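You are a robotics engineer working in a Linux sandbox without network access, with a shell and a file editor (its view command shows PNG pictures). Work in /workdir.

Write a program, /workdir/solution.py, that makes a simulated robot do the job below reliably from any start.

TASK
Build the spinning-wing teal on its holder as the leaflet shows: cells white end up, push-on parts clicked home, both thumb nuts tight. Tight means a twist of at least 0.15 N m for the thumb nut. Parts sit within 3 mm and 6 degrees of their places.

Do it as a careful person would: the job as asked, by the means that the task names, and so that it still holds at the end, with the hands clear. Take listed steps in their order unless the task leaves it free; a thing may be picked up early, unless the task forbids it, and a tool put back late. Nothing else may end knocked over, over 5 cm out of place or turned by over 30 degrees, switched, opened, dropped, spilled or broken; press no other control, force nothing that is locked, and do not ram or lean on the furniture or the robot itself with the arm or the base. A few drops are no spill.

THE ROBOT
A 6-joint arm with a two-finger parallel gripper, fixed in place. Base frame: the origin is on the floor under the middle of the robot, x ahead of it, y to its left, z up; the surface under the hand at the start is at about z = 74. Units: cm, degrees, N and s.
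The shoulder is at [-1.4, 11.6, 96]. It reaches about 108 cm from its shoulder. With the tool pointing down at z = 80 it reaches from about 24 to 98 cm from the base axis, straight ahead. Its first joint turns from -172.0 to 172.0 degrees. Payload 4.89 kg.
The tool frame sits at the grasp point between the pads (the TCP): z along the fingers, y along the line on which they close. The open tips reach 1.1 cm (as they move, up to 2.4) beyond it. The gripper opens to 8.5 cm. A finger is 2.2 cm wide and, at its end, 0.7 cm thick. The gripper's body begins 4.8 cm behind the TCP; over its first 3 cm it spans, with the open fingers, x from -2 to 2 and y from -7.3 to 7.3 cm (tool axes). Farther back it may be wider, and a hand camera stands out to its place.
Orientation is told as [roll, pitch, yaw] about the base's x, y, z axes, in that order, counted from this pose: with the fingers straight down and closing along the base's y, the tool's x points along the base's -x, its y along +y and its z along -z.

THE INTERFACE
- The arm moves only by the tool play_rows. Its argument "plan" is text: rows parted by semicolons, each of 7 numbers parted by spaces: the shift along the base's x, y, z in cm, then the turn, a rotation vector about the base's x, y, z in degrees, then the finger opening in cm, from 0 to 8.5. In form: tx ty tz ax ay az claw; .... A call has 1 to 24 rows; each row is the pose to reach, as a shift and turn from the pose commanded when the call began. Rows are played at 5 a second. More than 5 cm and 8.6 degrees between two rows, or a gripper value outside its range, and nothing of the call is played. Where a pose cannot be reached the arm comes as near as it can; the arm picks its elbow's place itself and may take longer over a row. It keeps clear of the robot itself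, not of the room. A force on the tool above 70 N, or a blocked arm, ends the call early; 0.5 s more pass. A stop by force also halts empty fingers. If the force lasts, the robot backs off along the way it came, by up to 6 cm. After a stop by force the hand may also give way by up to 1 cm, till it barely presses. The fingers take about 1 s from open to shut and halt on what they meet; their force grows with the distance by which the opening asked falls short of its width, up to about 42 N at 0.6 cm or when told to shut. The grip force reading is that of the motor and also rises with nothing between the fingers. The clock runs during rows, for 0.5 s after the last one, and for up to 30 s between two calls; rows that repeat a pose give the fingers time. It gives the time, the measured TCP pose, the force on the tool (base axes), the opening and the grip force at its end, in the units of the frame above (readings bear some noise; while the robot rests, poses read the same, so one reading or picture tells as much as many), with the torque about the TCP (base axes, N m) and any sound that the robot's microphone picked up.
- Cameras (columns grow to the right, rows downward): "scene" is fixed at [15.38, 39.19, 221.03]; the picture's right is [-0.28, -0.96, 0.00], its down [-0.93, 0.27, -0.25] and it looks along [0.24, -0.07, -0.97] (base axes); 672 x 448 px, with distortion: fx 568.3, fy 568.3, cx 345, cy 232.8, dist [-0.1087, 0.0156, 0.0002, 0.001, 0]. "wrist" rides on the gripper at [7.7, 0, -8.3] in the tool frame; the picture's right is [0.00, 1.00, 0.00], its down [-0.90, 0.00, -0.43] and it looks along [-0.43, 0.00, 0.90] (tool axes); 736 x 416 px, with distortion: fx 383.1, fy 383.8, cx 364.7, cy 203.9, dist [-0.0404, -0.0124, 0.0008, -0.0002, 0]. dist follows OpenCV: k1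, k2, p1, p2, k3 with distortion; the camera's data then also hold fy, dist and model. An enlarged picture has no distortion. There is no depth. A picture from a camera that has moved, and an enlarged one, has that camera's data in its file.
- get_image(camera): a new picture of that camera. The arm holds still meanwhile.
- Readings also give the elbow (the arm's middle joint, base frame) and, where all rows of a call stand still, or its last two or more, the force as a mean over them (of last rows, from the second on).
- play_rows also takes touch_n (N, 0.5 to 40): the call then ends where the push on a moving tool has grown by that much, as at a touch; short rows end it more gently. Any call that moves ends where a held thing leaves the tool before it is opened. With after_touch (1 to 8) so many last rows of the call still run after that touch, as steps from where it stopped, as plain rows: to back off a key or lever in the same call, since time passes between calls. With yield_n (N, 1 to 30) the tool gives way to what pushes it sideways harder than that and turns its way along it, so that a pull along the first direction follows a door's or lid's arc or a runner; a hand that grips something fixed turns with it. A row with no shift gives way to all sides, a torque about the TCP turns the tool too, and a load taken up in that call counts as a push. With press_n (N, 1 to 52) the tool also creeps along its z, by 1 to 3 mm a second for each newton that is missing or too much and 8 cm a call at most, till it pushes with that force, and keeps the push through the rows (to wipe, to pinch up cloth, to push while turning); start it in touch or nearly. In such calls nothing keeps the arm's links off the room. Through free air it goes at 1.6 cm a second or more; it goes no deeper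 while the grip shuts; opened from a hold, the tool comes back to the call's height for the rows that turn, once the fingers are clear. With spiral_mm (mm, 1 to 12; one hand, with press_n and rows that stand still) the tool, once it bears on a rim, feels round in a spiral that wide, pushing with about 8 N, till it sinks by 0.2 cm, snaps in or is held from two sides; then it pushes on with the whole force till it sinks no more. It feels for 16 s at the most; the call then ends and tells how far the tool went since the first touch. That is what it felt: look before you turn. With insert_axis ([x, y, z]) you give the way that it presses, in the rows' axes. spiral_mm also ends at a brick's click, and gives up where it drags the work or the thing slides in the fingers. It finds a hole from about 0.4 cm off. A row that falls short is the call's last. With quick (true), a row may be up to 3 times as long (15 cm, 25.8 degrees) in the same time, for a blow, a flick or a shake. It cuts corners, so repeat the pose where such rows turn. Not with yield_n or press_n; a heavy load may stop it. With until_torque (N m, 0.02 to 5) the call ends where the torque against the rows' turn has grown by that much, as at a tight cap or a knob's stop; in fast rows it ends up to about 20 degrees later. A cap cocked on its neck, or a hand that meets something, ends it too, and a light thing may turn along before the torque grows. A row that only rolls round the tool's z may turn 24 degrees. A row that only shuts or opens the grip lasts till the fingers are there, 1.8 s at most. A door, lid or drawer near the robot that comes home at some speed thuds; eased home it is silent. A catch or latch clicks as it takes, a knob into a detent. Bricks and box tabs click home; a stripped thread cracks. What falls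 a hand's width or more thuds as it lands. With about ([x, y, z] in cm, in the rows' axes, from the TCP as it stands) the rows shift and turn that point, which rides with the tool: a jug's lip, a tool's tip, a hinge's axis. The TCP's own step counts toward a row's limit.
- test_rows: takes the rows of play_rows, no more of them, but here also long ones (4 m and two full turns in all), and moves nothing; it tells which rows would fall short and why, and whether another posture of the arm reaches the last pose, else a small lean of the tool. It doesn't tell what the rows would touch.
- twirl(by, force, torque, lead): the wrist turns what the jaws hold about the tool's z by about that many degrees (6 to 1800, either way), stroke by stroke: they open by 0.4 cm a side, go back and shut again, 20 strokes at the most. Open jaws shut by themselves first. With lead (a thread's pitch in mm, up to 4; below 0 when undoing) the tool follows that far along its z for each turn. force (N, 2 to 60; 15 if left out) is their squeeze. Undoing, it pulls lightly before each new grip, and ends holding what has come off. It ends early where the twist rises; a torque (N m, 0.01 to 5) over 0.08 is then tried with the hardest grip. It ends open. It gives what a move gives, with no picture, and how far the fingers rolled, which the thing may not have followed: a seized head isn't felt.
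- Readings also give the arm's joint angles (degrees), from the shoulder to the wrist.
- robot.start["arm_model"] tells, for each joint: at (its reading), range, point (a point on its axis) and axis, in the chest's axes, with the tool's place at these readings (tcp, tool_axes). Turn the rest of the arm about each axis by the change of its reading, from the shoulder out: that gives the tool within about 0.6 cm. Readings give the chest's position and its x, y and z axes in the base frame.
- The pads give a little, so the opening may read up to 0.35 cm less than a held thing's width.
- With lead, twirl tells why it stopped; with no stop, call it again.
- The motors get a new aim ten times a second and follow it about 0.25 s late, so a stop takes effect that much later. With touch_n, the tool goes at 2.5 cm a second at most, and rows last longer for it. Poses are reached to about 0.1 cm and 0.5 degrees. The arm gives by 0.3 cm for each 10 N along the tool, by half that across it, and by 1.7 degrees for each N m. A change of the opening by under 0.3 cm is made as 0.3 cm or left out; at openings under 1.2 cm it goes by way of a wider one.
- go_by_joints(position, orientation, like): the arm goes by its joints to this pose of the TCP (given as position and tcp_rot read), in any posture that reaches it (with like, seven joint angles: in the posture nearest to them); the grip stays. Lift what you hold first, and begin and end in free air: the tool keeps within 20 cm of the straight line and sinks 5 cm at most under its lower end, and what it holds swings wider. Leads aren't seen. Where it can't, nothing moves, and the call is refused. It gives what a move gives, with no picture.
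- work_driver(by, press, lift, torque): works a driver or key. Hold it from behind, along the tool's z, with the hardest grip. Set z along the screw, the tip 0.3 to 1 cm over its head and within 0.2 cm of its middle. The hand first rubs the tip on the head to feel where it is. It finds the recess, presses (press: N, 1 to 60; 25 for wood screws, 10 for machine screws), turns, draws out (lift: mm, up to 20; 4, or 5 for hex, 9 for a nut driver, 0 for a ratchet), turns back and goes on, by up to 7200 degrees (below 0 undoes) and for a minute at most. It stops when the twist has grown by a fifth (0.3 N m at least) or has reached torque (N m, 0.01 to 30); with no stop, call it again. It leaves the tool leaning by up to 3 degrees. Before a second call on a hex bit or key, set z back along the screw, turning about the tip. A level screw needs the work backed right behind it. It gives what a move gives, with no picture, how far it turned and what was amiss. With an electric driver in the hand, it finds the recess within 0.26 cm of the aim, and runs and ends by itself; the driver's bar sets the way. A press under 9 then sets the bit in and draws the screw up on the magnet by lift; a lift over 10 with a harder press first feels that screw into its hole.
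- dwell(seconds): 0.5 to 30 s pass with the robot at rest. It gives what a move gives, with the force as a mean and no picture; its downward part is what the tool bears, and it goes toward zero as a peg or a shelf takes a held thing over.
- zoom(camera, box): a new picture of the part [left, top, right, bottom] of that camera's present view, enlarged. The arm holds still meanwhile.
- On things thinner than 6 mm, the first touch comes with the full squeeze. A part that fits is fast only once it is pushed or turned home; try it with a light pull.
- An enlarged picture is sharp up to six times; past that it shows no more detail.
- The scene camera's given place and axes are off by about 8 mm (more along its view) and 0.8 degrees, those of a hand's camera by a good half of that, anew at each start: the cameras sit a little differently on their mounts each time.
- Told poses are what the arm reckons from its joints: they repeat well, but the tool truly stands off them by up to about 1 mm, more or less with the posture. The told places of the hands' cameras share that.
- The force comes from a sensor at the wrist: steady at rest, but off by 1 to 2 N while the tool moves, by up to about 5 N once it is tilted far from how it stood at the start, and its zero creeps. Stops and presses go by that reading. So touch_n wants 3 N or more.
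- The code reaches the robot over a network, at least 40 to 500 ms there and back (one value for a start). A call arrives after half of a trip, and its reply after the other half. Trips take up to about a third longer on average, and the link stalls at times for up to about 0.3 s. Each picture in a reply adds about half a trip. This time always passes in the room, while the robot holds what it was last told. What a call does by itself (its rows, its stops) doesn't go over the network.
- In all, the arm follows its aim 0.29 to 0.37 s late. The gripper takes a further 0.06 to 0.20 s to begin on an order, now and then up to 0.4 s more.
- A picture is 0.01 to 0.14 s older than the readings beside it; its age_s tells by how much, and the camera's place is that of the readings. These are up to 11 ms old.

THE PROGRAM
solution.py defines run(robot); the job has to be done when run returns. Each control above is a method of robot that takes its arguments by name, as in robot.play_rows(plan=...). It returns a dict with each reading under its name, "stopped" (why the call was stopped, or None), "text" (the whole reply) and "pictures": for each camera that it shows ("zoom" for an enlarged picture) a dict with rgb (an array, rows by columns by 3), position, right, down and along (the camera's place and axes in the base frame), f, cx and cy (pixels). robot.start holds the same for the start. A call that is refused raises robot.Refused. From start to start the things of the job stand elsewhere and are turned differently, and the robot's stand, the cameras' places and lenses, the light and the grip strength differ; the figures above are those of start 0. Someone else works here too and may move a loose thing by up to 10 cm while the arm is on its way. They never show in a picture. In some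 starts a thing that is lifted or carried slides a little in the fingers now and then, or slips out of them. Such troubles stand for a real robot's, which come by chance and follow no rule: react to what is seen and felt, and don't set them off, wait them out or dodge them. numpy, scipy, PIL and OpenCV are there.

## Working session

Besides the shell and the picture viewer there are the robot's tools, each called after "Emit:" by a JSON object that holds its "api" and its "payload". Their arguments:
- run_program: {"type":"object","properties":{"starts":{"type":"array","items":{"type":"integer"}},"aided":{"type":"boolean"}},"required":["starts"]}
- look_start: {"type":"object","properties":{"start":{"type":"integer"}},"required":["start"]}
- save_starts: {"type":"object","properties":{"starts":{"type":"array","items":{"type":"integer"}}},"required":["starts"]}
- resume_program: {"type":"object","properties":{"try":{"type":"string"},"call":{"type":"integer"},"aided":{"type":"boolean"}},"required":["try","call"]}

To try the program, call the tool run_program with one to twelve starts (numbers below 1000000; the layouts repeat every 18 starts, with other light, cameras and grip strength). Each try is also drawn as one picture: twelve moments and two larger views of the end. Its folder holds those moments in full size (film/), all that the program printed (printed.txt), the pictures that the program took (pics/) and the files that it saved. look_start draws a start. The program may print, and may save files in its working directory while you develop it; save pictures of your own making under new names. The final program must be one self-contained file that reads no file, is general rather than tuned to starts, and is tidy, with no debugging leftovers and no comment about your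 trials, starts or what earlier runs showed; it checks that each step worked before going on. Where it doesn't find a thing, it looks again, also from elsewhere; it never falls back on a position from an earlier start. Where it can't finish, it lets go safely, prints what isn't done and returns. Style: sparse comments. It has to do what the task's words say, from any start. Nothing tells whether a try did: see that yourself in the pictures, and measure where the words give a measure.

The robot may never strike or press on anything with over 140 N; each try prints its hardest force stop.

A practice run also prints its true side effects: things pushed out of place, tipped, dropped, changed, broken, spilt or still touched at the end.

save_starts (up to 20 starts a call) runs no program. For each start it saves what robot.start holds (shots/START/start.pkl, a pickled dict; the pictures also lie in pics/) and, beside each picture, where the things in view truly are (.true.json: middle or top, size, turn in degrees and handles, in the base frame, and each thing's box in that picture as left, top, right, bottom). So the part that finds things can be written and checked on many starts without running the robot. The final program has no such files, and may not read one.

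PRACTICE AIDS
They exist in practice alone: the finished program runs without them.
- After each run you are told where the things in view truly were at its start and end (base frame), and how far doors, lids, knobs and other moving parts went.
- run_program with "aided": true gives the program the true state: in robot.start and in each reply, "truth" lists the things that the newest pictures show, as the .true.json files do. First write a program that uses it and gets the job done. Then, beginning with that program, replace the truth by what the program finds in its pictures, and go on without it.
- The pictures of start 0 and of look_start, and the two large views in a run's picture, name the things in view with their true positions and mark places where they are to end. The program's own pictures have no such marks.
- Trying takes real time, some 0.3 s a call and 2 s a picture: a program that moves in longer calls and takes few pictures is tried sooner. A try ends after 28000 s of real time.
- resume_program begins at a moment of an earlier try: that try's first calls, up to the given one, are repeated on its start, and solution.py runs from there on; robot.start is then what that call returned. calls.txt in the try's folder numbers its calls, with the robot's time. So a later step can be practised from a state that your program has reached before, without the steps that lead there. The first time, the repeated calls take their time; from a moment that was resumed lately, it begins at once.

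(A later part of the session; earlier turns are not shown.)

View /workdir/pics/m.png

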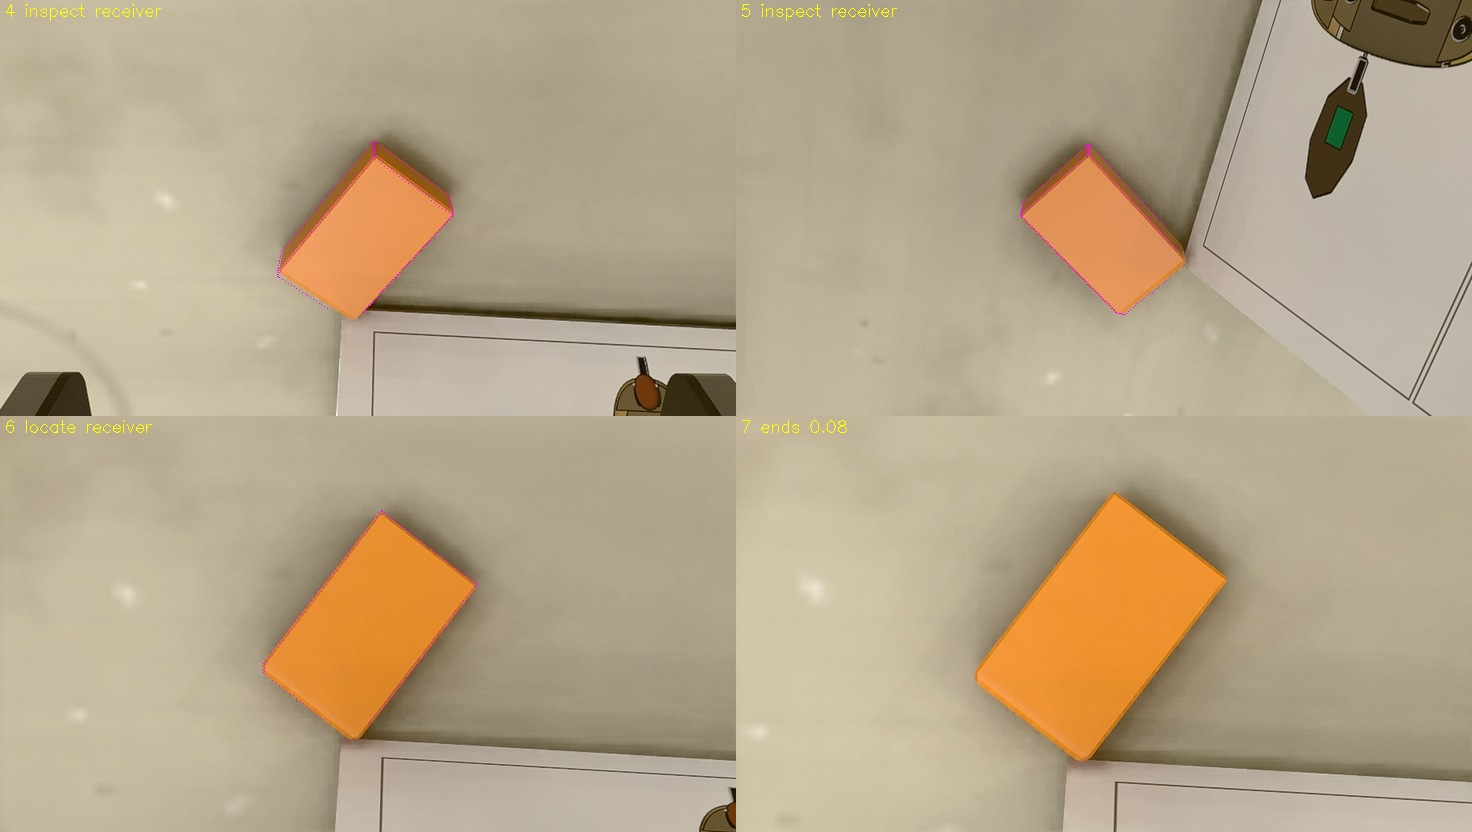

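```bash
cd /workdir; wc -l dev/*.py
```

```text
   200 dev/arm.py
    27 dev/ba.py
   309 dev/bench.py
    12 dev/build.py
    34 dev/colours.py
     4 dev/common0.py
    37 dev/data.py
    58 dev/devlog.py
     4 dev/devsol.py
    18 dev/e1.py
    30 dev/e2.py
    30 dev/e3.py
    14 dev/e4.py
     9 dev/ed.py
    48 dev/explib.py
    16 dev/explib2.py
   290 dev/geo.py
   362 dev/job.py
    80 dev/kinds.py
    34 dev/l_belly.py
    22 dev/l_fing.py
    19 dev/l_holder.py
    19 dev/l_joint.py
    54 dev/l_small.py
    51 dev/l_small2.py
    84 dev/learn.py
    67 dev/mock.py
    16 dev/mont.py
     5 dev/om.py
   154 dev/parts.py
    90 dev/plan.py
   255 dev/see.py
    19 dev/sum.py
     5 dev/sv.py
    10 dev/t1.py
    24 dev/t2.py
    16 dev/t3.py
  2526 total
```

```bash
cd /workdir; cat dev/job.py
```

```text
from bench import *
from devlog import note, checkpoint  # dev

STEPS = [
    ('belly shell', 'belly', shift()),
    ('wing motor', 'motor', shift(1.4, 0, 1.4)),
    ('receiver', 'receiver', shift(-2.03, 0, 1.4)),
    ('front cell', 'cell', shift(-4.8, 0, 1.4)),
    ('rear cell', 'cell', shift(-7, 0, 1.4)),
    ('battery bridge', 'bridge', shift(-5.9, 0, 4.8)),
    ('tail', 'tail', shift(-10, 0, 3.05)),
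    ('back shell', 'back', shift(-0.05, 0, 4)),
    ('front thumb nut', 'nut', shift(6.6, 0, 7.6)),
    ('rear thumb nut', 'nut', shift(-10, 0, 6.4)),
    ('head', 'head', shift(10.34, 0, 5.8)),
    ('right wing', 'wing', shift(1.4, -6.19, 4.01) @ turn('z', 90)),
    ('left wing', 'wing', shift(1.4, 6.19, 4.01) @ turn('z', -90)),
]

# How a part goes in: the part that it is aimed by, how far from its seat it first meets its place and how far a light
# touch may leave it, whether it clicks, where the finger tips can press on it and at what opening, and, for a part
# too long to feel round with, the offsets at which to try it.
Joint = namedtuple('Joint', 'mark entry stand clicks top gap nudges', defaults=[0.0, ()])
SIDEWAYS = [shift(), shift(0, 0.1), shift(0, -0.1)]
JOINTS = {
    'belly': Joint(None, 0.96, 0.3, True, (1.4, 0, 2.25), 2.9),
    'motor': Joint('belly', 0.85, 0.3, True, (0, 0, 4.4)),
    'receiver': Joint('belly', 1.2, 0.3, True, (0, 0, 4.6)),
    'cell': Joint('belly', 1.6, 0.0, False, (0, 0, 3.43)),
    'bridge': Joint('belly', 0.85, 0.2, True, (0, 0, 1.11)),
    'tail': Joint('belly', 4.64, 0.65, False, (-2.2, 0, 0.9)),
    'back': Joint(None, 4.87, 0.9, False, (-0.3, 0, 6.2),
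                  nudges=SIDEWAYS + [turn('z', 0.6), turn('z', -0.6), shift(0.1), shift(-0.1)]),
    'nut': Joint('belly', 1.3, 0.56, False, (0, 0, 1.51)),
    'head': Joint('back', 1.34, 0.3, True, (0.6, 0, 5.27)),
    'wing': Joint('motor', 1.5, 0.75, True, (-0.36, 0, 0.7), nudges=SIDEWAYS + [shift(0, 0, -0.1), shift(0, 0, 0.1)]),
}
TIGHT = 0.15


def way_in(part, seat):
    return seat[:3, 0] if part.kind.name == 'wing' else -seat[:3, 2]


class Job(Bench):
    def __init__(self, robot):
        super().__init__(Arm(robot), [Part(*step) for step in STEPS])
        self.duck = None

    def grips_for(self, part):
        """The grips in which the part can be put in its place, with the camera over the beak or the blade."""
        seat, planner = self.duck @ part.seat, Planner(self.arm, [])
        side = -1 if part.kind.name == 'wing' else 1
        return [g for g in part.kind.final_grips if planner.near_enough(seat, g) and side * g.tool[0, 0] > 0]

    def clear_site(self):
        """Moves aside the parts that the growing teal would put out of reach."""
        for n, part in enumerate(self.parts[1:], 1):
            planned = [(p.shape, self.duck @ p.seat) for p in self.parts[:n]]
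            for _ in range(8):
                if part.pose is None:
                    self.refind(part)
                later = Planner(self.arm, self.others(*self.parts[:n + 1]) + planned)
                if in_the_open(part.shape, part.pose, planned, 0.8) and self.way(later, part):
                    break
                note('clear', part.name)  # dev
                self.move(part, planned)

    def measure_belly(self):
        """Measures how the belly shell has come to sit on the holder, with the hand empty."""
        belly, views = self.parts[0], []
        for lean in (0, 24):
            self.overlook(apply(self.duck, (-1, 0, 4)), 30, lean)
            views.append(self.look(None, belly))
        pose, score = fit(belly.shape, self.duck, views, (0.2, 0.2, 0.05, 0.15, 0.15, 2), (0.3,) + FINE)
        for view in views:  # dev
            note('belly', score, inv(self.duck) @ pose, view=view, items=[(belly.shape, pose)])  # dev
        if score < 0.4:
            raise Trouble('the belly shell does not sit on its holder')
        self.duck = pose
        for part in self.parts:
            if part.built:
                part.pose = pose @ part.seat

    def seat_of(self, part, view):
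        """The part's seat, measured from what is already built."""
        mark = next((p for p in self.parts if p.kind.name == JOINTS[part.kind.name].mark), None)
        if mark:
            pose, score = fit(mark.shape, self.duck @ mark.seat, [view], (0.15, 0.15, 0.04, 0.1, 0.1, 0.3), FINE[1:])
            note('mark', score, inv(self.duck @ mark.seat) @ pose, view=view, items=[(mark.shape, pose), (part.shape, view.tool @ self.grasp)])  # dev
            if score > 0.4:
                return pose @ inv(mark.seat) @ part.seat
        return self.duck @ part.seat

    def left(self, seat):
        """How far the held part is from its seat, along the way it goes in."""
        return (seat[:3, 3] - (self.arm.pose @ self.grasp)[:3, 3]) @ way_in(self.held, seat)

    def aside(self, seat):
        """How far the held part is off the line on which it goes in."""
        off = seat[:3, 3] - (self.arm.pose @ self.grasp)[:3, 3]
        return np.linalg.norm(np.cross(off, way_in(self.held, seat)))

    def align(self, part, nudge):
        """Brings the held part just before its seat, and tells where that is; None if it needs a new grip."""
        arm, entry = self.arm, JOINTS[part.kind.name].entry

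        def before(distance):
            return shift(*-distance * way_in(part, seat)) @ seat @ inv(self.grasp)

        seat = self.duck @ part.seat
        self.travel(before(entry + 1.5))
        arm.sync()
        view = self.look(np.vstack([around(part.shape, arm.pose @ self.grasp, 0.7), around(part.shape, seat, 2.0)]))
        if not self.see_held(view):
            return None
        seat = self.seat_of(part, view) @ nudge
        arm.line(before(entry + 0.5), 0.5)
        return seat

    def push(self, way, distance, force):
        """Moves along way till the push has grown to force; the arm's own give is allowed for."""
        self.arm.line(shift(*(distance + 0.04 * force + 0.1) * way) @ self.arm.pose, 0.25 if force < 8 else 0.12, touch_n=force)

    def stuck(self, seat):
        return self.left(seat) > JOINTS[self.held.kind.name].stand + 0.25

    def feel_round(self, seat):
        """Finds the held part's place by a spiral, and sets the part straight again."""
        arm = self.arm
        arm.play([arm.aim] * 3, press_n=14, spiral_mm=4, insert_axis=[float(k) for k in way_in(self.held, seat)])
        note('spiral', inv(seat) @ arm.pose @ self.grasp, arm.force, arm.reply.get('heard'), arm.reply['stopped'])  # dev
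        arm.line(shift(*(arm.pose @ self.grasp - seat)[:3, 3]) @ seat @ inv(self.grasp), 0.3)

    def enter(self, part):
        """Guides the held part in as far as a light push takes it, and tells where its seat is; None if it won't go."""
        nudges, wing = JOINTS[part.kind.name].nudges, part.kind.name == 'wing'
        for nudge in nudges or [shift()] * 2:
            seat = self.align(part, nudge)
            if seat is None:
                break
            for force in {'back': (5,), 'wing': (5, 9)}.get(part.kind.name, (5, 14)):
                if self.stuck(seat):
                    self.push(way_in(part, seat), self.left(seat) - wing * (0.45 + 0.04 * force), force)
                    note('touch', inv(seat) @ self.arm.pose @ self.grasp, force, self.arm.force, self.arm.reply.get('heard'))  # dev
            if self.stuck(seat) and not nudges:
                self.feel_round(seat)
            if not self.stuck(seat) and self.aside(seat) < 0.55:
                return seat
            self.pull_out(seat)
        return None

    def pull_out(self, seat):
        clear = JOINTS[self.held.kind.name].entry + 1.5 - self.left(seat)
        self.arm.line(shift(*-clear * way_in(self.held, seat)) @ self.arm.pose, 0.3)

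    def press(self, part, force):
        """Presses on the part with the finger tips, and tells how far above its seat it stands then."""
        arm, joint = self.arm, JOINTS[part.kind.name]
        T = self.duck @ shift(*apply(part.seat, joint.top)) @ turn('x', 180) @ shift(0, 0, -tip_reach(joint.gap))
        self.travel(backed(T, joint.entry + 2.5))
        arm.jaws(joint.gap)
        self.push(-UP, joint.entry + 2.5, 5)
        self.push(-UP, max(0.0, arm.pose[2, 3] - T[2, 3]), force)
        height = arm.pose[2, 3] - T[2, 3]
        note('press', inv(T) @ arm.pose, arm.force, arm.reply.get('heard'))  # dev
        arm.line(backed(T, 4), 1.0)
        arm.sync()
        return height

    def push_home(self, part, seat, clicks):
        """Pushes the held part ever harder till it has clicked, if it has a catch."""
        arm = self.arm
        for force in (24, 32) if JOINTS[part.kind.name].clicks else ():
            if arm.clicks == clicks or self.left(seat) > 0.2:
                self.push(way_in(part, seat), max(0.0, self.left(seat)), force)
                note('push', force, inv(seat) @ arm.pose @ self.grasp, arm.force, arm.reply.get('heard'))  # dev
                arm.line(arm.pose, 0.3, rest=0)

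    def ease_home(self, wing, seat, clicks):
        """Creeps on with the held wing till it clicks: a knock on its axle can unlatch the motor."""
        arm, way, start = self.arm, way_in(wing, seat), self.arm.pose
        for depth in np.arange(0.07, self.left(seat) + 0.6, 0.07):
            if arm.clicks > clicks or abs(arm.force @ way) > 14:
                break
            arm.play([shift(*depth * way) @ start] * 2)
        note('eased', inv(seat) @ arm.pose @ self.grasp, arm.force, arm.reply.get('heard'))  # dev

    def insert(self, part):
        """Puts the held part in its place, pushes it home and lets go, or else sets it down for a new try."""
        arm, joint, clicks, wing = self.arm, JOINTS[part.kind.name], self.arm.clicks, part.kind.name == 'wing'
        seat = self.enter(part)
        if seat is None:
            return self.set_aside()
        (self.ease_home if wing else self.push_home)(part, seat, clicks)
        seated, part.tries = self.left(seat) < 0.25, part.tries + 1
        home = seated and (arm.clicks > clicks or not joint.clicks)
        if not home and part.tries < 4 and (wing or part.kind.twin is not None and seated):
            self.pull_out(seat)
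            if wing:
                return self.insert(part)
            self.grasp = self.grasp @ part.kind.twin
            return self.set_aside()
        self.let_go()
        part.pose, part.last = seat, seat[:3, 3]
        if not home and part.kind.name != 'nut':
            home = arm.clicks > clicks if wing else abs(self.press(part, 34 if joint.clicks else 10)) < 0.15
        if not self.is_there(part):
            part.pose = None
            return
        if part.kind.name == 'nut':
            self.run_down(part)
            home = self.tighten(part)
        if not home:
            raise Trouble(f'the {part.name} is not home')
        part.built = True

    def is_there(self, part):
        pose = raised(part.pose, JOINTS['nut'].stand * (part.kind.name == 'nut'))
        view = self.look(around(part.shape, pose, 1.0), part)
        seen, score = fit(part.shape, pose, [view], (0.1, 0.1, 0.2, 1, 1, 1), (0.3,) + FINE)
        note('placed', part.name, score, inv(pose) @ seen, view=view, items=[(part.shape, seen)])  # dev
        return score > 0.3

    def run_down(self, nut):
        """Spins the nut down its stud with the shut finger tips on its top: the shell leaves no room to turn a grip."""
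        arm, joint = self.arm, JOINTS['nut']
        top = apply(nut.pose, joint.top) + tip_reach(0) * UP
        height, stalls = joint.stand + 0.2, 0
        arm.jaws(0)
        for _ in range(16):
            arm.line(arm.rolled(top + (height + 0.4) * UP, -UP, arm.posture(arm.aim)[1]), 1.0, rest=0)
            arm.roll(-160 - arm.posture(arm.aim)[1])
            self.push(-UP, 0.6, 4)
            before = arm.pose[2, 3] - top[2]
            for _ in range(2):
                arm.roll(160, 2, press_n=8 + 4 * stalls)
            arm.line(raised(arm.aim, 0.8), 0.4, rest=2)
            arm.sync()
            note('spun', before, arm.pose[2, 3] - top[2])  # dev
            if height - before < 0.04:
                stalls += 1
                if before < 0.12 or stalls > 3:
                    break
            height = before
        arm.line(raised(arm.aim, 3), 1.5, rest=0)
        arm.roll(-arm.posture(arm.aim)[1])

    def tighten(self, nut):
        """Turns the nut in short strokes, gripped off the pads' middle to clear the shell; True once it is tight."""
        arm, aside, stops = self.arm, 0.5 * np.sign(nut.seat[0, 3]), 0

        def at(angle, height=0.5):
            return nut.pose @ turn('z', -angle) @ shift(aside, 0, height + tip_reach(2.4)) @ turn('x', 180)

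        arm.follow([arm.aim, at(-20, 3.0)], 3.0)
        arm.sync()
        arm.line(at(-20), 0.3, touch_n=6)
        for torque in np.linspace(2 * TIGHT, 1.2 * TIGHT, 14):
            arm.jaws(1.6)
            arm.play([at(a) for a in np.linspace(-20, 20, 21)[1:]], until_torque=torque)
            stops = stops + 1 if 'torque' in str(arm.reply['stopped']) else 0
            note('tight', torque, inv(nut.pose) @ arm.pose @ turn('x', 180), arm.torque[2], arm.reply.get('heard'), arm.reply['stopped'])  # dev
            arm.jaws(3.0)
            if stops == 3:
                break
            arm.sync()
            arm.line(at(-20), rest=2)
        arm.line(raised(arm.aim, 5), 1.0)
        arm.sync()
        return stops > 1

    def recover(self):
        """Backs away from what the arm has met, frees the hand and looks at the table anew."""
        self.shunned.append(self.arm.pose[:2, 3])
        self.arm.line(raised(self.arm.aim, 5), 1.0)
        if self.held:
            self.set_aside()
        self.survey()

    def catches_out(self):
        return sum(JOINTS[p.kind.name].clicks for p in self.parts if p.built) - self.arm.clicks + self.arm.pops

    def secure(self, *kinds):
        """Presses on these kinds of part in turn while a catch is out. A press on a wing's hub reaches the motor."""
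        for kind in kinds:
            for part in self.parts:
                if part.kind.name == kind and self.catches_out() > 0:
                    self.press(part, 18 if kind == 'wing' else 34)

    def mount(self, part):
        stopped = False
        for _ in range(7):
            try:
                if stopped:
                    stopped = False
                    self.recover()
                if part is self.parts[0]:
                    self.clear_site()
                elif part.kind.name in ('motor', 'back') and self.held is not part:
                    self.secure(*('bridge', 'receiver', 'motor') * (part.kind.name == 'back'))
                    self.measure_belly()
                checkpoint(self, part.name)  # dev
                if self.held is not part:  # dev
                    self.take(part)  # dedent
                checkpoint(self, part.name + ' held')  # dev
                self.insert(part)
            except Slipped:
                note('SLIPPED', self.held.name, self.arm.pose, self.arm.reply['stopped'], self.arm.reply.get('heard'))  # dev
                self.lose()
            except Stopped:
                note('STOPPED', self.arm.pose, self.arm.reply['stopped'])  # dev
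                if len(self.shunned) > 2:
                    raise
                stopped = True
            if part.built:
                return
        raise Trouble(f'the {part.name} could not be put in its place')

    def build(self):
        if self.duck is None:  # dev
            self.survey()  # dedent
            self.duck = self.holder.pose @ shift(2.2, 0, 4)  # dedent
            checkpoint(self, 'survey')  # dev
        for part in self.parts:
            part.grips = self.grips_for(part)
        for part in self.parts:
            if not part.built:  # dev
                self.mount(part)  # dedent
        self.secure('wing', 'head', 'back')
        note('clicks', self.arm.clicks, self.arm.pops, self.catches_out())  # dev
        checkpoint(self, 'end')  # dev
        if self.catches_out() > 0:
            raise Trouble('a push-on part was not heard to click home')

    def withdraw(self):
        """Lets go safely of what the hand still holds, and takes the hand clear."""
        arm = self.arm
        with suppress(Trouble, arm.robot.Refused):
            if self.held:
                self.set_aside()
        with suppress(Trouble, arm.robot.Refused):
            if self.held:
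                arm.line(raised(arm.aim, TABLE - arm.aim[2, 3]), 0.4, touch_n=5)
                self.let_go()
        arm.holding = 0.0
        with suppress(arm.robot.Refused):
            arm.line(arm.in_reach(raised(arm.aim, max(2.0, 104 - arm.aim[2, 3]))))

    def work(self):
        try:
            self.build()
        except (Trouble, self.arm.robot.Refused) as trouble:
            note('TROUBLE', trouble)  # dev
            print('Not done:', trouble)
        self.withdraw()
        missing = [p.name for p in self.parts if not p.built]
        print('Not in place: ' + ', '.join(missing) if missing else 'All parts are in place.')


def run(robot):
    Job(robot).work()
```

```bash
cd /workdir; cat dev/bench.py dev/plan.py
```

```text
from plan import *
from devlog import note  # dev

LEAFLET, ELBOW_ROOM = leaflet_shape(), Shape().solid(lathe(0, 0, (0, 8), (6, 8)))
SURVEY = [(48, -14), (70, -12), (68, 20), (46, 20), (46, 58), (66, 56)]
WIDER = [(36, -24), (60, -34), (82, 2), (78, 38), (58, 72), (36, 70), (34, 38), (34, 4)]


def around(shape, pose, margin):
    P = apply(pose, shape.vertices)
    return np.vstack([P + margin * d for d in np.vstack([np.eye(3), -np.eye(3)])])


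class Part:
    def __init__(self, name, kind, seat):
        self.name, self.kind, self.shape, self.seat = name, KINDS[kind], KINDS[kind].shape, seat
        self.pose, self.last, self.grips, self.tries = None, None, [], 0
        self.inspected = self.sorted = self.built = False


class Bench:
    """Knows where things lie, and finds, takes and sets down parts."""

    def __init__(self, arm, parts):
        self.arm, self.parts, self.holder = arm, parts, Part('holder', 'holder', None)
        self.leaflet, self.held, self.grasp, self.grip = None, None, None, None
        self.bare, self.shunned = [], []

    def others(self, *without):
        known = [(p.shape, p.pose) for p in (self.holder, *self.parts)
                 if p.pose is not None and p is not self.held and p not in without]
        return known + [(LEAFLET, self.leaflet)] * (self.leaflet is not None)

    def look(self, points=None, *without):
        view = self.arm.look(points)
        view.blockers += self.others(*without)
        if self.held:
            view.blockers.append((self.held.shape, view.tool @ self.grasp))
        return view

    def blocked(self, path, gap, margin):
        others = self.others()
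        return any(self.arm.hits(T, gap, others, margin)
                   or self.held and collides(self.held.shape, T @ self.grasp, others, margin) for T in path)

    def travel(self, T, claw=None):
        """Goes to T: straight if that is near and free, else over the top of everything on the way."""
        arm = self.arm
        gap = arm.gap if claw is None else claw
        distance, angle = apart(arm.aim, T)
        if distance < 9 and angle < 20 and not self.blocked(arm.steps(arm.aim, T, 1.0), max(gap, arm.gap), 0.3):
            return arm.follow([arm.aim, T], claw, 2.0)
        hanging = [lowest(hand_shape(0.0), E) - E[2, 3] for E in (arm.aim, T)]
        hanging += [lowest(self.held.shape, E @ self.grasp) - E[2, 3] for E in (arm.aim, T) if self.held]
        tallest = max([3.0] + [np.ptp(p.shape.vertices[:, 2]) for p in self.parts if not p.built and p is not self.held])
        height = TABLE + tallest + 1.5 - min(hanging) if self.leaflet is not None else 106.0
        while height < 114 and self.blocked(arm.route(T, height)[1:-1], gap, 1.2):
            height += 2
        arm.follow(arm.route(T, height), claw)

    def overlook(self, target, distance, lean, yaw=0):
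        T = self.arm.in_reach(self.arm.facing(target, distance, yaw, lean))
        while self.blocked([T], 8.5, 2.0):
            T = self.arm.in_reach(raised(T, 2))
        self.travel(T, 8.5)

    def wide_view(self, x, y, distance=46):
        self.overlook((x, y, TABLE), distance, 8 if x < 50 else 20)
        return self.arm.look()

    def colours(self, views, middle=None):
        if middle is None:
            middle = (62, 20) if self.holder.pose is None else self.holder.pose[:2, 3] - (3, 0)
        out = [Colours(v, middle) for v in views]
        for c in out:
            for shape, pose in self.others():
                c.cover(shape, pose)
        return out

    def spot(self, parts, views, passes=(True, False)):
        """Looks for these parts in the views, first as they usually lie, then in any way; True if all were found."""
        colours = self.colours(views)
        for usual in passes:
            for part in sorted((p for p in parts if p.pose is None), key=lambda p: list(KINDS).index(p.kind.name)):
                score, pose = search(part.kind, colours, part.kind.usual if usual else part.kind.looks)
                note('spot', part.name, score, pose)  # dev
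                if score > (0.62 if usual else 0.52):
                    part.pose, part.inspected, part.sorted = pose, False, False
                    for c in colours:
                        c.cover(part.shape, pose)
        return all(p.pose is not None for p in parts)

    def survey(self):
        """Finds the holder, the leaflet and all loose parts, and notes where the table is bare."""
        loose = [p for p in self.parts if not p.built and p is not self.held]
        views = [self.wide_view(*at) for at in SURVEY[::1 if self.arm.pose[1, 3] < 20 else -1]]
        spare = iter(WIDER)

        def find(parts):
            while not self.spot(parts, views):
                more = [self.wide_view(*at) for at in islice(spare, 4)]
                if not more:
                    return False
                views.extend(more)
            return True

        for part in loose:
            part.pose = None
        if self.holder.pose is None:
            if not find([self.holder]):
                raise Trouble('the holder was not found')
            self.leaflet = find_leaflet(self.colours(views), self.holder.pose)[1]
            self.calibrate()
            for view in views:
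                view.mount = self.arm.mount
            self.leaflet = None
            self.leaflet = find_leaflet(self.colours(views), self.holder.pose)[1]
        find(loose)
        grid = np.stack(np.meshgrid(np.arange(30, 76, 2.0), np.arange(-20, 62, 2.0), TABLE), -1).reshape(-1, 3)
        P = grid[:, None] + np.vstack([ring(0, 0, 0, r, 12) for r in (0.5, 3, 5.5)])
        colours = [Colours(v, self.holder.pose[:2, 3]) for v in views]
        self.bare = grid[(np.max([c.view.at(c['table'], P) for c in colours], axis=0) > 0.4).mean(1) > 0.93, :2]

    def calibrate(self):
        """Finds how the camera sits on the hand, from the finger pads and the holder seen from four sides."""
        arm, holder, views = self.arm, self.holder, []
        for yaw, lean in ((0, 2), (-75, 25), (85, 25), (0, 28)):
            self.overlook(apply(holder.pose, (0, 0, 2)), 26, lean, yaw)
            views.append(arm.look())
        pads = Item(views[0].blockers[0][0], shift(), [0.005] * 6, True)
        items, slack = [Item(holder.shape, holder.pose, (2, 2, 0.1, 0.15, 0.15, 5)), pads], (0.6, 0.6, 0.8, 0.7, 0.7, 0.7)
        poses, scores, arm.mount = adjust(items, views, (1.2, 1.0, 0.8) + ROUGH + FINE, slack)
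        note('calib', np.array(scores), inv(MOUNT) @ arm.mount, poses[0])  # dev
        holder.pose = poses[0]

    def locate(self, part):
        """Measures where a loose part lies from where the hand is now; False if it is not there."""
        shape, pose = part.shape, part.pose
        view = self.look(around(shape, pose, 1.0), part)
        turns = not (part.kind.round and abs(pose[2, 2]) > 0.9)
        pose = scan(shape, pose, view, (0.9, 0.9, 0, 0, 0, 8 * turns))
        slack = FLAT if part.inspected else part.kind.slack
        pose, score = fit(shape, pose, [view], (*slack[:5], 10 if turns else 0.1))
        note('locate', part.name, score, inv(part.pose) @ pose, view=view, items=[(shape, pose)])  # dev
        part.pose = pose if score > 0.45 else None
        return part.pose is not None

    def inspect(self, part):
        """Tells from close by and from two sides how a part lies; False if it is not there."""
        middle, views = apply(part.pose, part.shape.middle), []
        for yaw in (0, 80 * np.sign(middle[1] - self.holder.pose[1, 3])):
            self.overlook(middle, 18 + 1.5 * part.shape.radius, 28, yaw)
            views.append(self.look(ring(*middle, part.shape.radius + 3), part))
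        part.pose = None
        score, pose = search(part.kind, self.colours(views, middle[:2]), part.kind.looks, True)
        for view in views:  # dev
            note('inspect', part.name, score, pose, view=view, items=[(part.shape, pose)] * (pose is not None))  # dev
        if score > 0.5:
            part.pose, part.inspected = pose, True
        return part.pose is not None

    def tell_ends(self, part):
        """Looks straight down on a lying part to tell its tapered foot from its top."""
        shape, twin = part.shape, part.kind.twin
        self.overlook(apply(part.pose, shape.middle), 18, 0)
        if self.locate(part):
            view = self.arm.look(around(shape, part.pose, 0.3), 6.0)
            pose = fit(shape, part.pose, [view], FLAT)[0]
            note('ends', likelier(shape, pose, pose @ twin, view), pose, view=view, items=[])  # dev
            part.pose, part.sorted = pose if likelier(shape, pose, pose @ twin, view) > 0 else pose @ twin, True

    def refind(self, part):
        for distance in (34, 46) if part.last is not None else ():
            if self.spot([part], [self.wide_view(*part.last[:2], distance)], [False]) and self.inspect(part):
                return
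        self.survey()
        if part.pose is None or not self.inspect(part):
            raise Trouble(f'the {part.name} was not found')

    def way(self, planner, part):
        return planner.way(part.kind, part.pose, part.grips, self.spots(part, planner.later.others))

    def move(self, part, planned=(), make_room=True):
        """Tries the next move towards one of the part's last grips; True if it ends with the part held so."""
        if part.pose is None:
            self.refind(part)
        part.last = apply(part.pose, part.shape.middle)
        if part.kind.name == 'receiver' and not part.sorted and abs(part.pose[2, 2]) < 0.5:
            self.tell_ends(part)
            return False
        way = self.way(Planner(self.arm, self.others(part), planned), part)
        if way is None and make_room and self.make_room(part, planned):
            return False
        if way is None:
            raise Trouble(f'there is no way to take the {part.name}')
        part.pose, grip, new = way
        if self.pick(part, grip) and new is not None:
            self.put_down(new)
        return self.held is part

    def make_room(self, part, planned):
        """Moves away a loose part that is in the way of taking this one; False if there is none."""
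        near = sorted((p for p in self.parts if p.pose is not None and not p.built and p is not part),
                      key=lambda p: np.linalg.norm(apply(p.pose, p.shape.skin) - part.last, axis=1).min())
        for without in [[p] for p in near[:3]] + [near[:2], near[:3]]:
            if self.way(Planner(self.arm, self.others(part, *without), planned), part):
                note('room for', part.name, without[0].name)  # dev
                self.move(without[0], [*planned, (ELBOW_ROOM, shift(*part.last[:2], TABLE))], False)
                return True
        return False

    def take(self, part):
        """Ends with the part in one of its last grips, setting it down and taking it anew where that is needed."""
        if not any(self.move(part) for _ in range(14)):
            raise Trouble(f'the {part.name} could not be taken')

    def spots(self, part, others):
        """Places on the bare table to set the part down, the handiest first."""
        near = apply(self.arm.pose @ self.grasp if part is self.held else part.pose, part.shape.middle)[:2]
        spots = np.vstack([near, self.bare])
        out = np.linalg.norm(spots - self.arm.base[:2], axis=1)
        room = cKDTree(np.vstack([apply(pose, shape.skin)[:, :2] for shape, pose in others])).query(spots)[0]
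        cost = np.linalg.norm(spots - near, axis=1) + 3 * np.maximum(0, abs(out - 52) - 10)
        cost += sum(100 * (np.linalg.norm(spots - p, axis=1) < 15) for p in self.shunned)
        return spots[np.argsort(cost + 5 * np.maximum(0, 4 + part.shape.radius - room))][:60]

    def pick(self, part, grip):
        arm, opening, expected = self.arm, min(8.5, grip.width + 2 * grip.room), part.pose
        T = part.pose @ grip.tool
        self.travel(next(E for E in (backed(T, d) for d in (8, 6.5, 5)) if arm.reaches(E)), opening)
        if not self.locate(part):
            return False
        distance, angle = apart(expected @ grip.tool, part.pose @ grip.tool)
        if distance > 0.8 or angle > 8:
            return False
        T = part.pose @ grip.tool
        low = raised(T, max(0.0, TABLE + 0.18 - lowest(hand_shape(round(grip.width, 1)), T)))
        arm.line(backed(low, 4), 1.5, rest=0)
        if not arm.line(low, 0.5, touch_n=6):
            arm.line(backed(arm.pose, 5), 1.0)
            return False
        arm.jaws(grip.width - 0.8)
        note('pick', part.name, arm.gap - grip.width, inv(T) @ arm.pose, arm.force)  # dev
        if not -0.45 < arm.gap - grip.width < 0.25:
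            arm.jaws(opening)
            arm.line(backed(arm.aim, 5), 1.0)
            return False
        off = (inv(arm.pose) @ T)[:3, 3] * [1, 0, 1]
        self.held, self.grip, self.grasp, arm.holding = part, grip, shift(*off) @ inv(grip.tool), grip.width
        part.inspected = False
        out = Planner(arm, self.others()).way_out(part.kind, part.pose, grip)
        if out is not None and out[:3, 3].any():
            arm.line(raised(out @ arm.aim, 0.4), 0.5, rest=0)
        arm.line(raised(arm.aim, 2), 0.7, rest=0)
        return True

    def let_go(self, away=5.0):
        part, arm = self.held, self.arm
        part.pose, self.held, arm.holding = arm.pose @ self.grasp, None, 0.0
        arm.jaws(self.grip.width + 2 * self.grip.room)
        arm.line(backed(arm.aim, away), 1.0)
        arm.sync()

    def lose(self):
        """Notes that the held part has slipped out, and backs away from it."""
        part, arm = self.held, self.arm
        part.last = apply(arm.pose @ self.grasp, part.shape.middle)
        part.pose, self.held, arm.holding = None, None, 0.0
        arm.line(raised(arm.aim, 5), 1.0)

    def see_held(self, view):
        """Measures how the held part sits in the fingers; False if it has slid far or does not look right."""
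        shape, play, middle = self.held.shape, self.held.kind.play, shift(*self.held.shape.middle)
        grasp, score = fit(shape, self.grasp, [view], play, (0.3,) + FINE, True)
        starts = self.grasp, scan(shape, self.grasp, view, (0.9, 0, 0.9, 0, 20, 0), True)
        free = np.maximum(play, (0.5, 0, 0.5, 2, 6, 2))
        slid, better = max((fit(shape, s, [view], free, (0.3,) + FINE, True) for s in starts), key=lambda f: f[1])
        c = shift(*apply(self.grasp, shape.middle))  # dev
        note('held', self.held.name, score, inv(c) @ grasp @ inv(self.grasp) @ c, 'free', better, inv(c) @ slid @ inv(self.grasp) @ c, view=view, items=[(shape, view.tool @ (slid if better > score + 0.06 else grasp))])  # dev
        if better > score + (-0.02 if apart(self.grasp @ middle, grasp @ middle)[0] > 0.12 else 0.06):
            grasp, score = slid, better
        if score > 0.5:
            self.grasp = grasp
            view.blockers[-1] = (shape, view.tool @ grasp)
        distance, angle = apart(self.grasp @ middle, inv(self.grip.tool) @ middle)
        return score > 0.5 and distance < 0.6 and angle < 10

    def set_aside(self):
        """Sets the held part down on the bare table, the way up that it is."""
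        kind, pose = self.held.kind, self.arm.pose @ self.grasp
        pose, rest = max(((pose @ S, r) for S in kind.alike for r in kind.rests if not r[2, 3]), key=lambda t: t[0][2, :3] @ t[1][2, :3])
        grip = self.grip._replace(tool=inv(pose) @ self.arm.pose)
        new = next(Planner(self.arm, self.others()).places(kind, resting(kind.shape, rest), grip, self.spots(self.held, self.others())), None)
        if new is None:
            raise Trouble(f'there is no room to set the {self.held.name} down')
        self.grip, self.grasp = grip, inv(grip.tool)
        self.put_down(new)

    def put_down(self, pose):
        arm, part = self.arm, self.held
        self.travel(raised(pose, 2.0) @ inv(self.grasp))
        self.see_held(self.look(around(part.shape, arm.pose @ self.grasp, 0.7)))
        arm.line(raised(pose, 0.6) @ inv(self.grasp), 0.7)
        arm.line(raised(arm.aim, -1.4), 0.12, touch_n=4)
        note('down', part.name, inv(pose) @ arm.pose @ self.grasp, arm.force)  # dev
        self.let_go()
        part.last = apply(part.pose, part.shape.middle)
        if self.inspect(part) and part.kind.twin is not None and part.pose[:3, 2] @ pose[:3, 2] < -0.7:
            part.pose = part.pose @ part.kind.twin
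from arm import *
from kinds import *


def in_the_open(shape, pose, others, margin):
    return not any(collides(shape, raised(pose, h), others, margin) for h in (0, 2, 4, 6, 8))


def above_table(T, width):
    return T[2, 2] < -0.55 and lowest(hand_shape(round(width, 1)), T) > TABLE + 0.12


def backed(T, distance):
    return T @ shift(0, 0, -distance)


class Planner:
    """Chooses grips, and places to set a part down where it has to be taken anew.

    others are the things in the way now, and planned are those that will be when the part is taken again."""

    def __init__(self, arm, others, planned=()):
        self.arm, self.others = arm, others
        self.later = Planner(arm, others + planned) if planned else self

    def near_enough(self, pose, grip):
        T = pose @ grip.tool
        return above_table(T, grip.width) and all(self.arm.reaches(E) for E in (T, raised(T, 2), backed(T, 5)))

    def way_out(self, kind, pose, grip):
        """The shift along the table that the held part needs before it can be lifted, or None if there is none."""
        def free(move, margin):
            return not (collides(kind.shape, move @ pose, self.others, margin)
                        or self.arm.hits(move @ pose @ grip.tool, grip.width, self.others, margin))

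        for out in np.vstack([np.zeros(3)] + [ring(0, 0, 0, d, 8) for d in (1.5, 3, 5, 8)]):
            slide = np.linspace(0, out + 0.4 * UP, int(2.5 * np.linalg.norm(out)) + 1)[1:]
            if (all(free(shift(*out + h * UP), 0.3) for h in (1, 2, 4, 6.5, 9)) and all(free(shift(*p), 0.1) for p in slide)
                    and self.arm.reaches(shift(*out) @ pose @ grip.tool)):
                return shift(*out)
        return None

    def clear(self, kind, pose, grip, margin=0.25):
        T, gap = pose @ grip.tool, grip.width + 2 * grip.room
        path = [backed(T, d) for d in (0, 2.5, 5)] + [raised(backed(T, 8), h) for h in (0, 4, 8) if tilt(T) > 5]
        return (not any(self.arm.hits(E, gap, self.others, margin) for E in path)
                and not self.arm.hits(T, gap, [(kind.shape, pose)], -0.05) and self.way_out(kind, pose, grip) is not None)

    def effort(self, pose, grip):
        T = pose @ grip.tool
        return grip.cost + tilt(T) ** 2 / 40 + abs(self.arm.posture(T)[1]) / 12 + 12 * max(0.0, -T[2, 0])

    def ranked(self, kind, pose, grips):
        """Ways to take the part, best first, as its pose (one of those that are alike) and the grip."""
        ways = [(pose @ S, g) for S in kind.alike for g in grips if (pose[2] @ S @ g.tool)[2] < -0.55]
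        return sorted((w for w in ways if self.near_enough(*w)), key=lambda w: self.effort(*w))

    def direct(self, kind, pose, grips):
        """A way to take the part with one of these grips, or None."""
        ways = self.ranked(kind, pose, grips)
        return next((w for margin in (0.7, 0.2) for w in ways if self.clear(kind, *w, margin)), None)

    def regrasp(self, kind, pose, grips, spots, detour=True):
        """A way to take the part and a pose to leave it in that is nearer to allowing one of these grips, or None."""
        now = max((pose @ S)[2, 2] for S in kind.alike)
        ways = self.ranked(kind, pose, kind.grips)
        clear = lru_cache(None)(lambda i: self.clear(kind, *ways[i]))
        better = sorted((r for r in kind.rests if not r[2, 3] and r[2, 2] > min(now + 0.3, 0.9)), key=lambda r: -r[2, 2])
        for rest in better + [None] * detour:
            laid = [resting(kind.shape, shift(*-p[:3, 3]) @ p if rest is None else rest) for p, _ in ways]
            costs = [(self.effort(p, g) + tilt(L @ g.tool) ** 2 / 40, i) for i, ((p, g), L) in enumerate(zip(ways, laid))
                     if above_table(L @ g.tool, g.width)]
            for i in islice((i for _, i in sorted(costs) if clear(i)), 6):
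                for new in islice(self.later.places(kind, laid[i], ways[i][1], spots), 40):
                    if (self.later.regrasp(kind, new, grips, spots, False) if rest is None
                            else rest[2, 2] < 0.9 or self.later.direct(kind, new, grips)):
                        return *ways[i], new
        return None

    def way(self, kind, pose, grips, spots):
        """The next move towards one of these grips: the part's pose, a grip, and where to set it down, if anywhere."""
        way = self.direct(kind, pose, grips) if self.later is self else None
        return (*way, None) if way else self.regrasp(kind, pose, grips, spots)

    def places(self, kind, rest, grip, spots):
        for x, y in spots:
            poses = [shift(x, y) @ turn('z', yaw) @ rest for yaw in range(0, 360, 15)]
            for pose in sorted((p for p in poses if self.near_enough(p, grip)), key=lambda p: self.effort(p, grip)):
                if in_the_open(kind.shape, pose, self.others, 1.5) and self.clear(kind, pose, grip, 0.7):
                    yield pose
```

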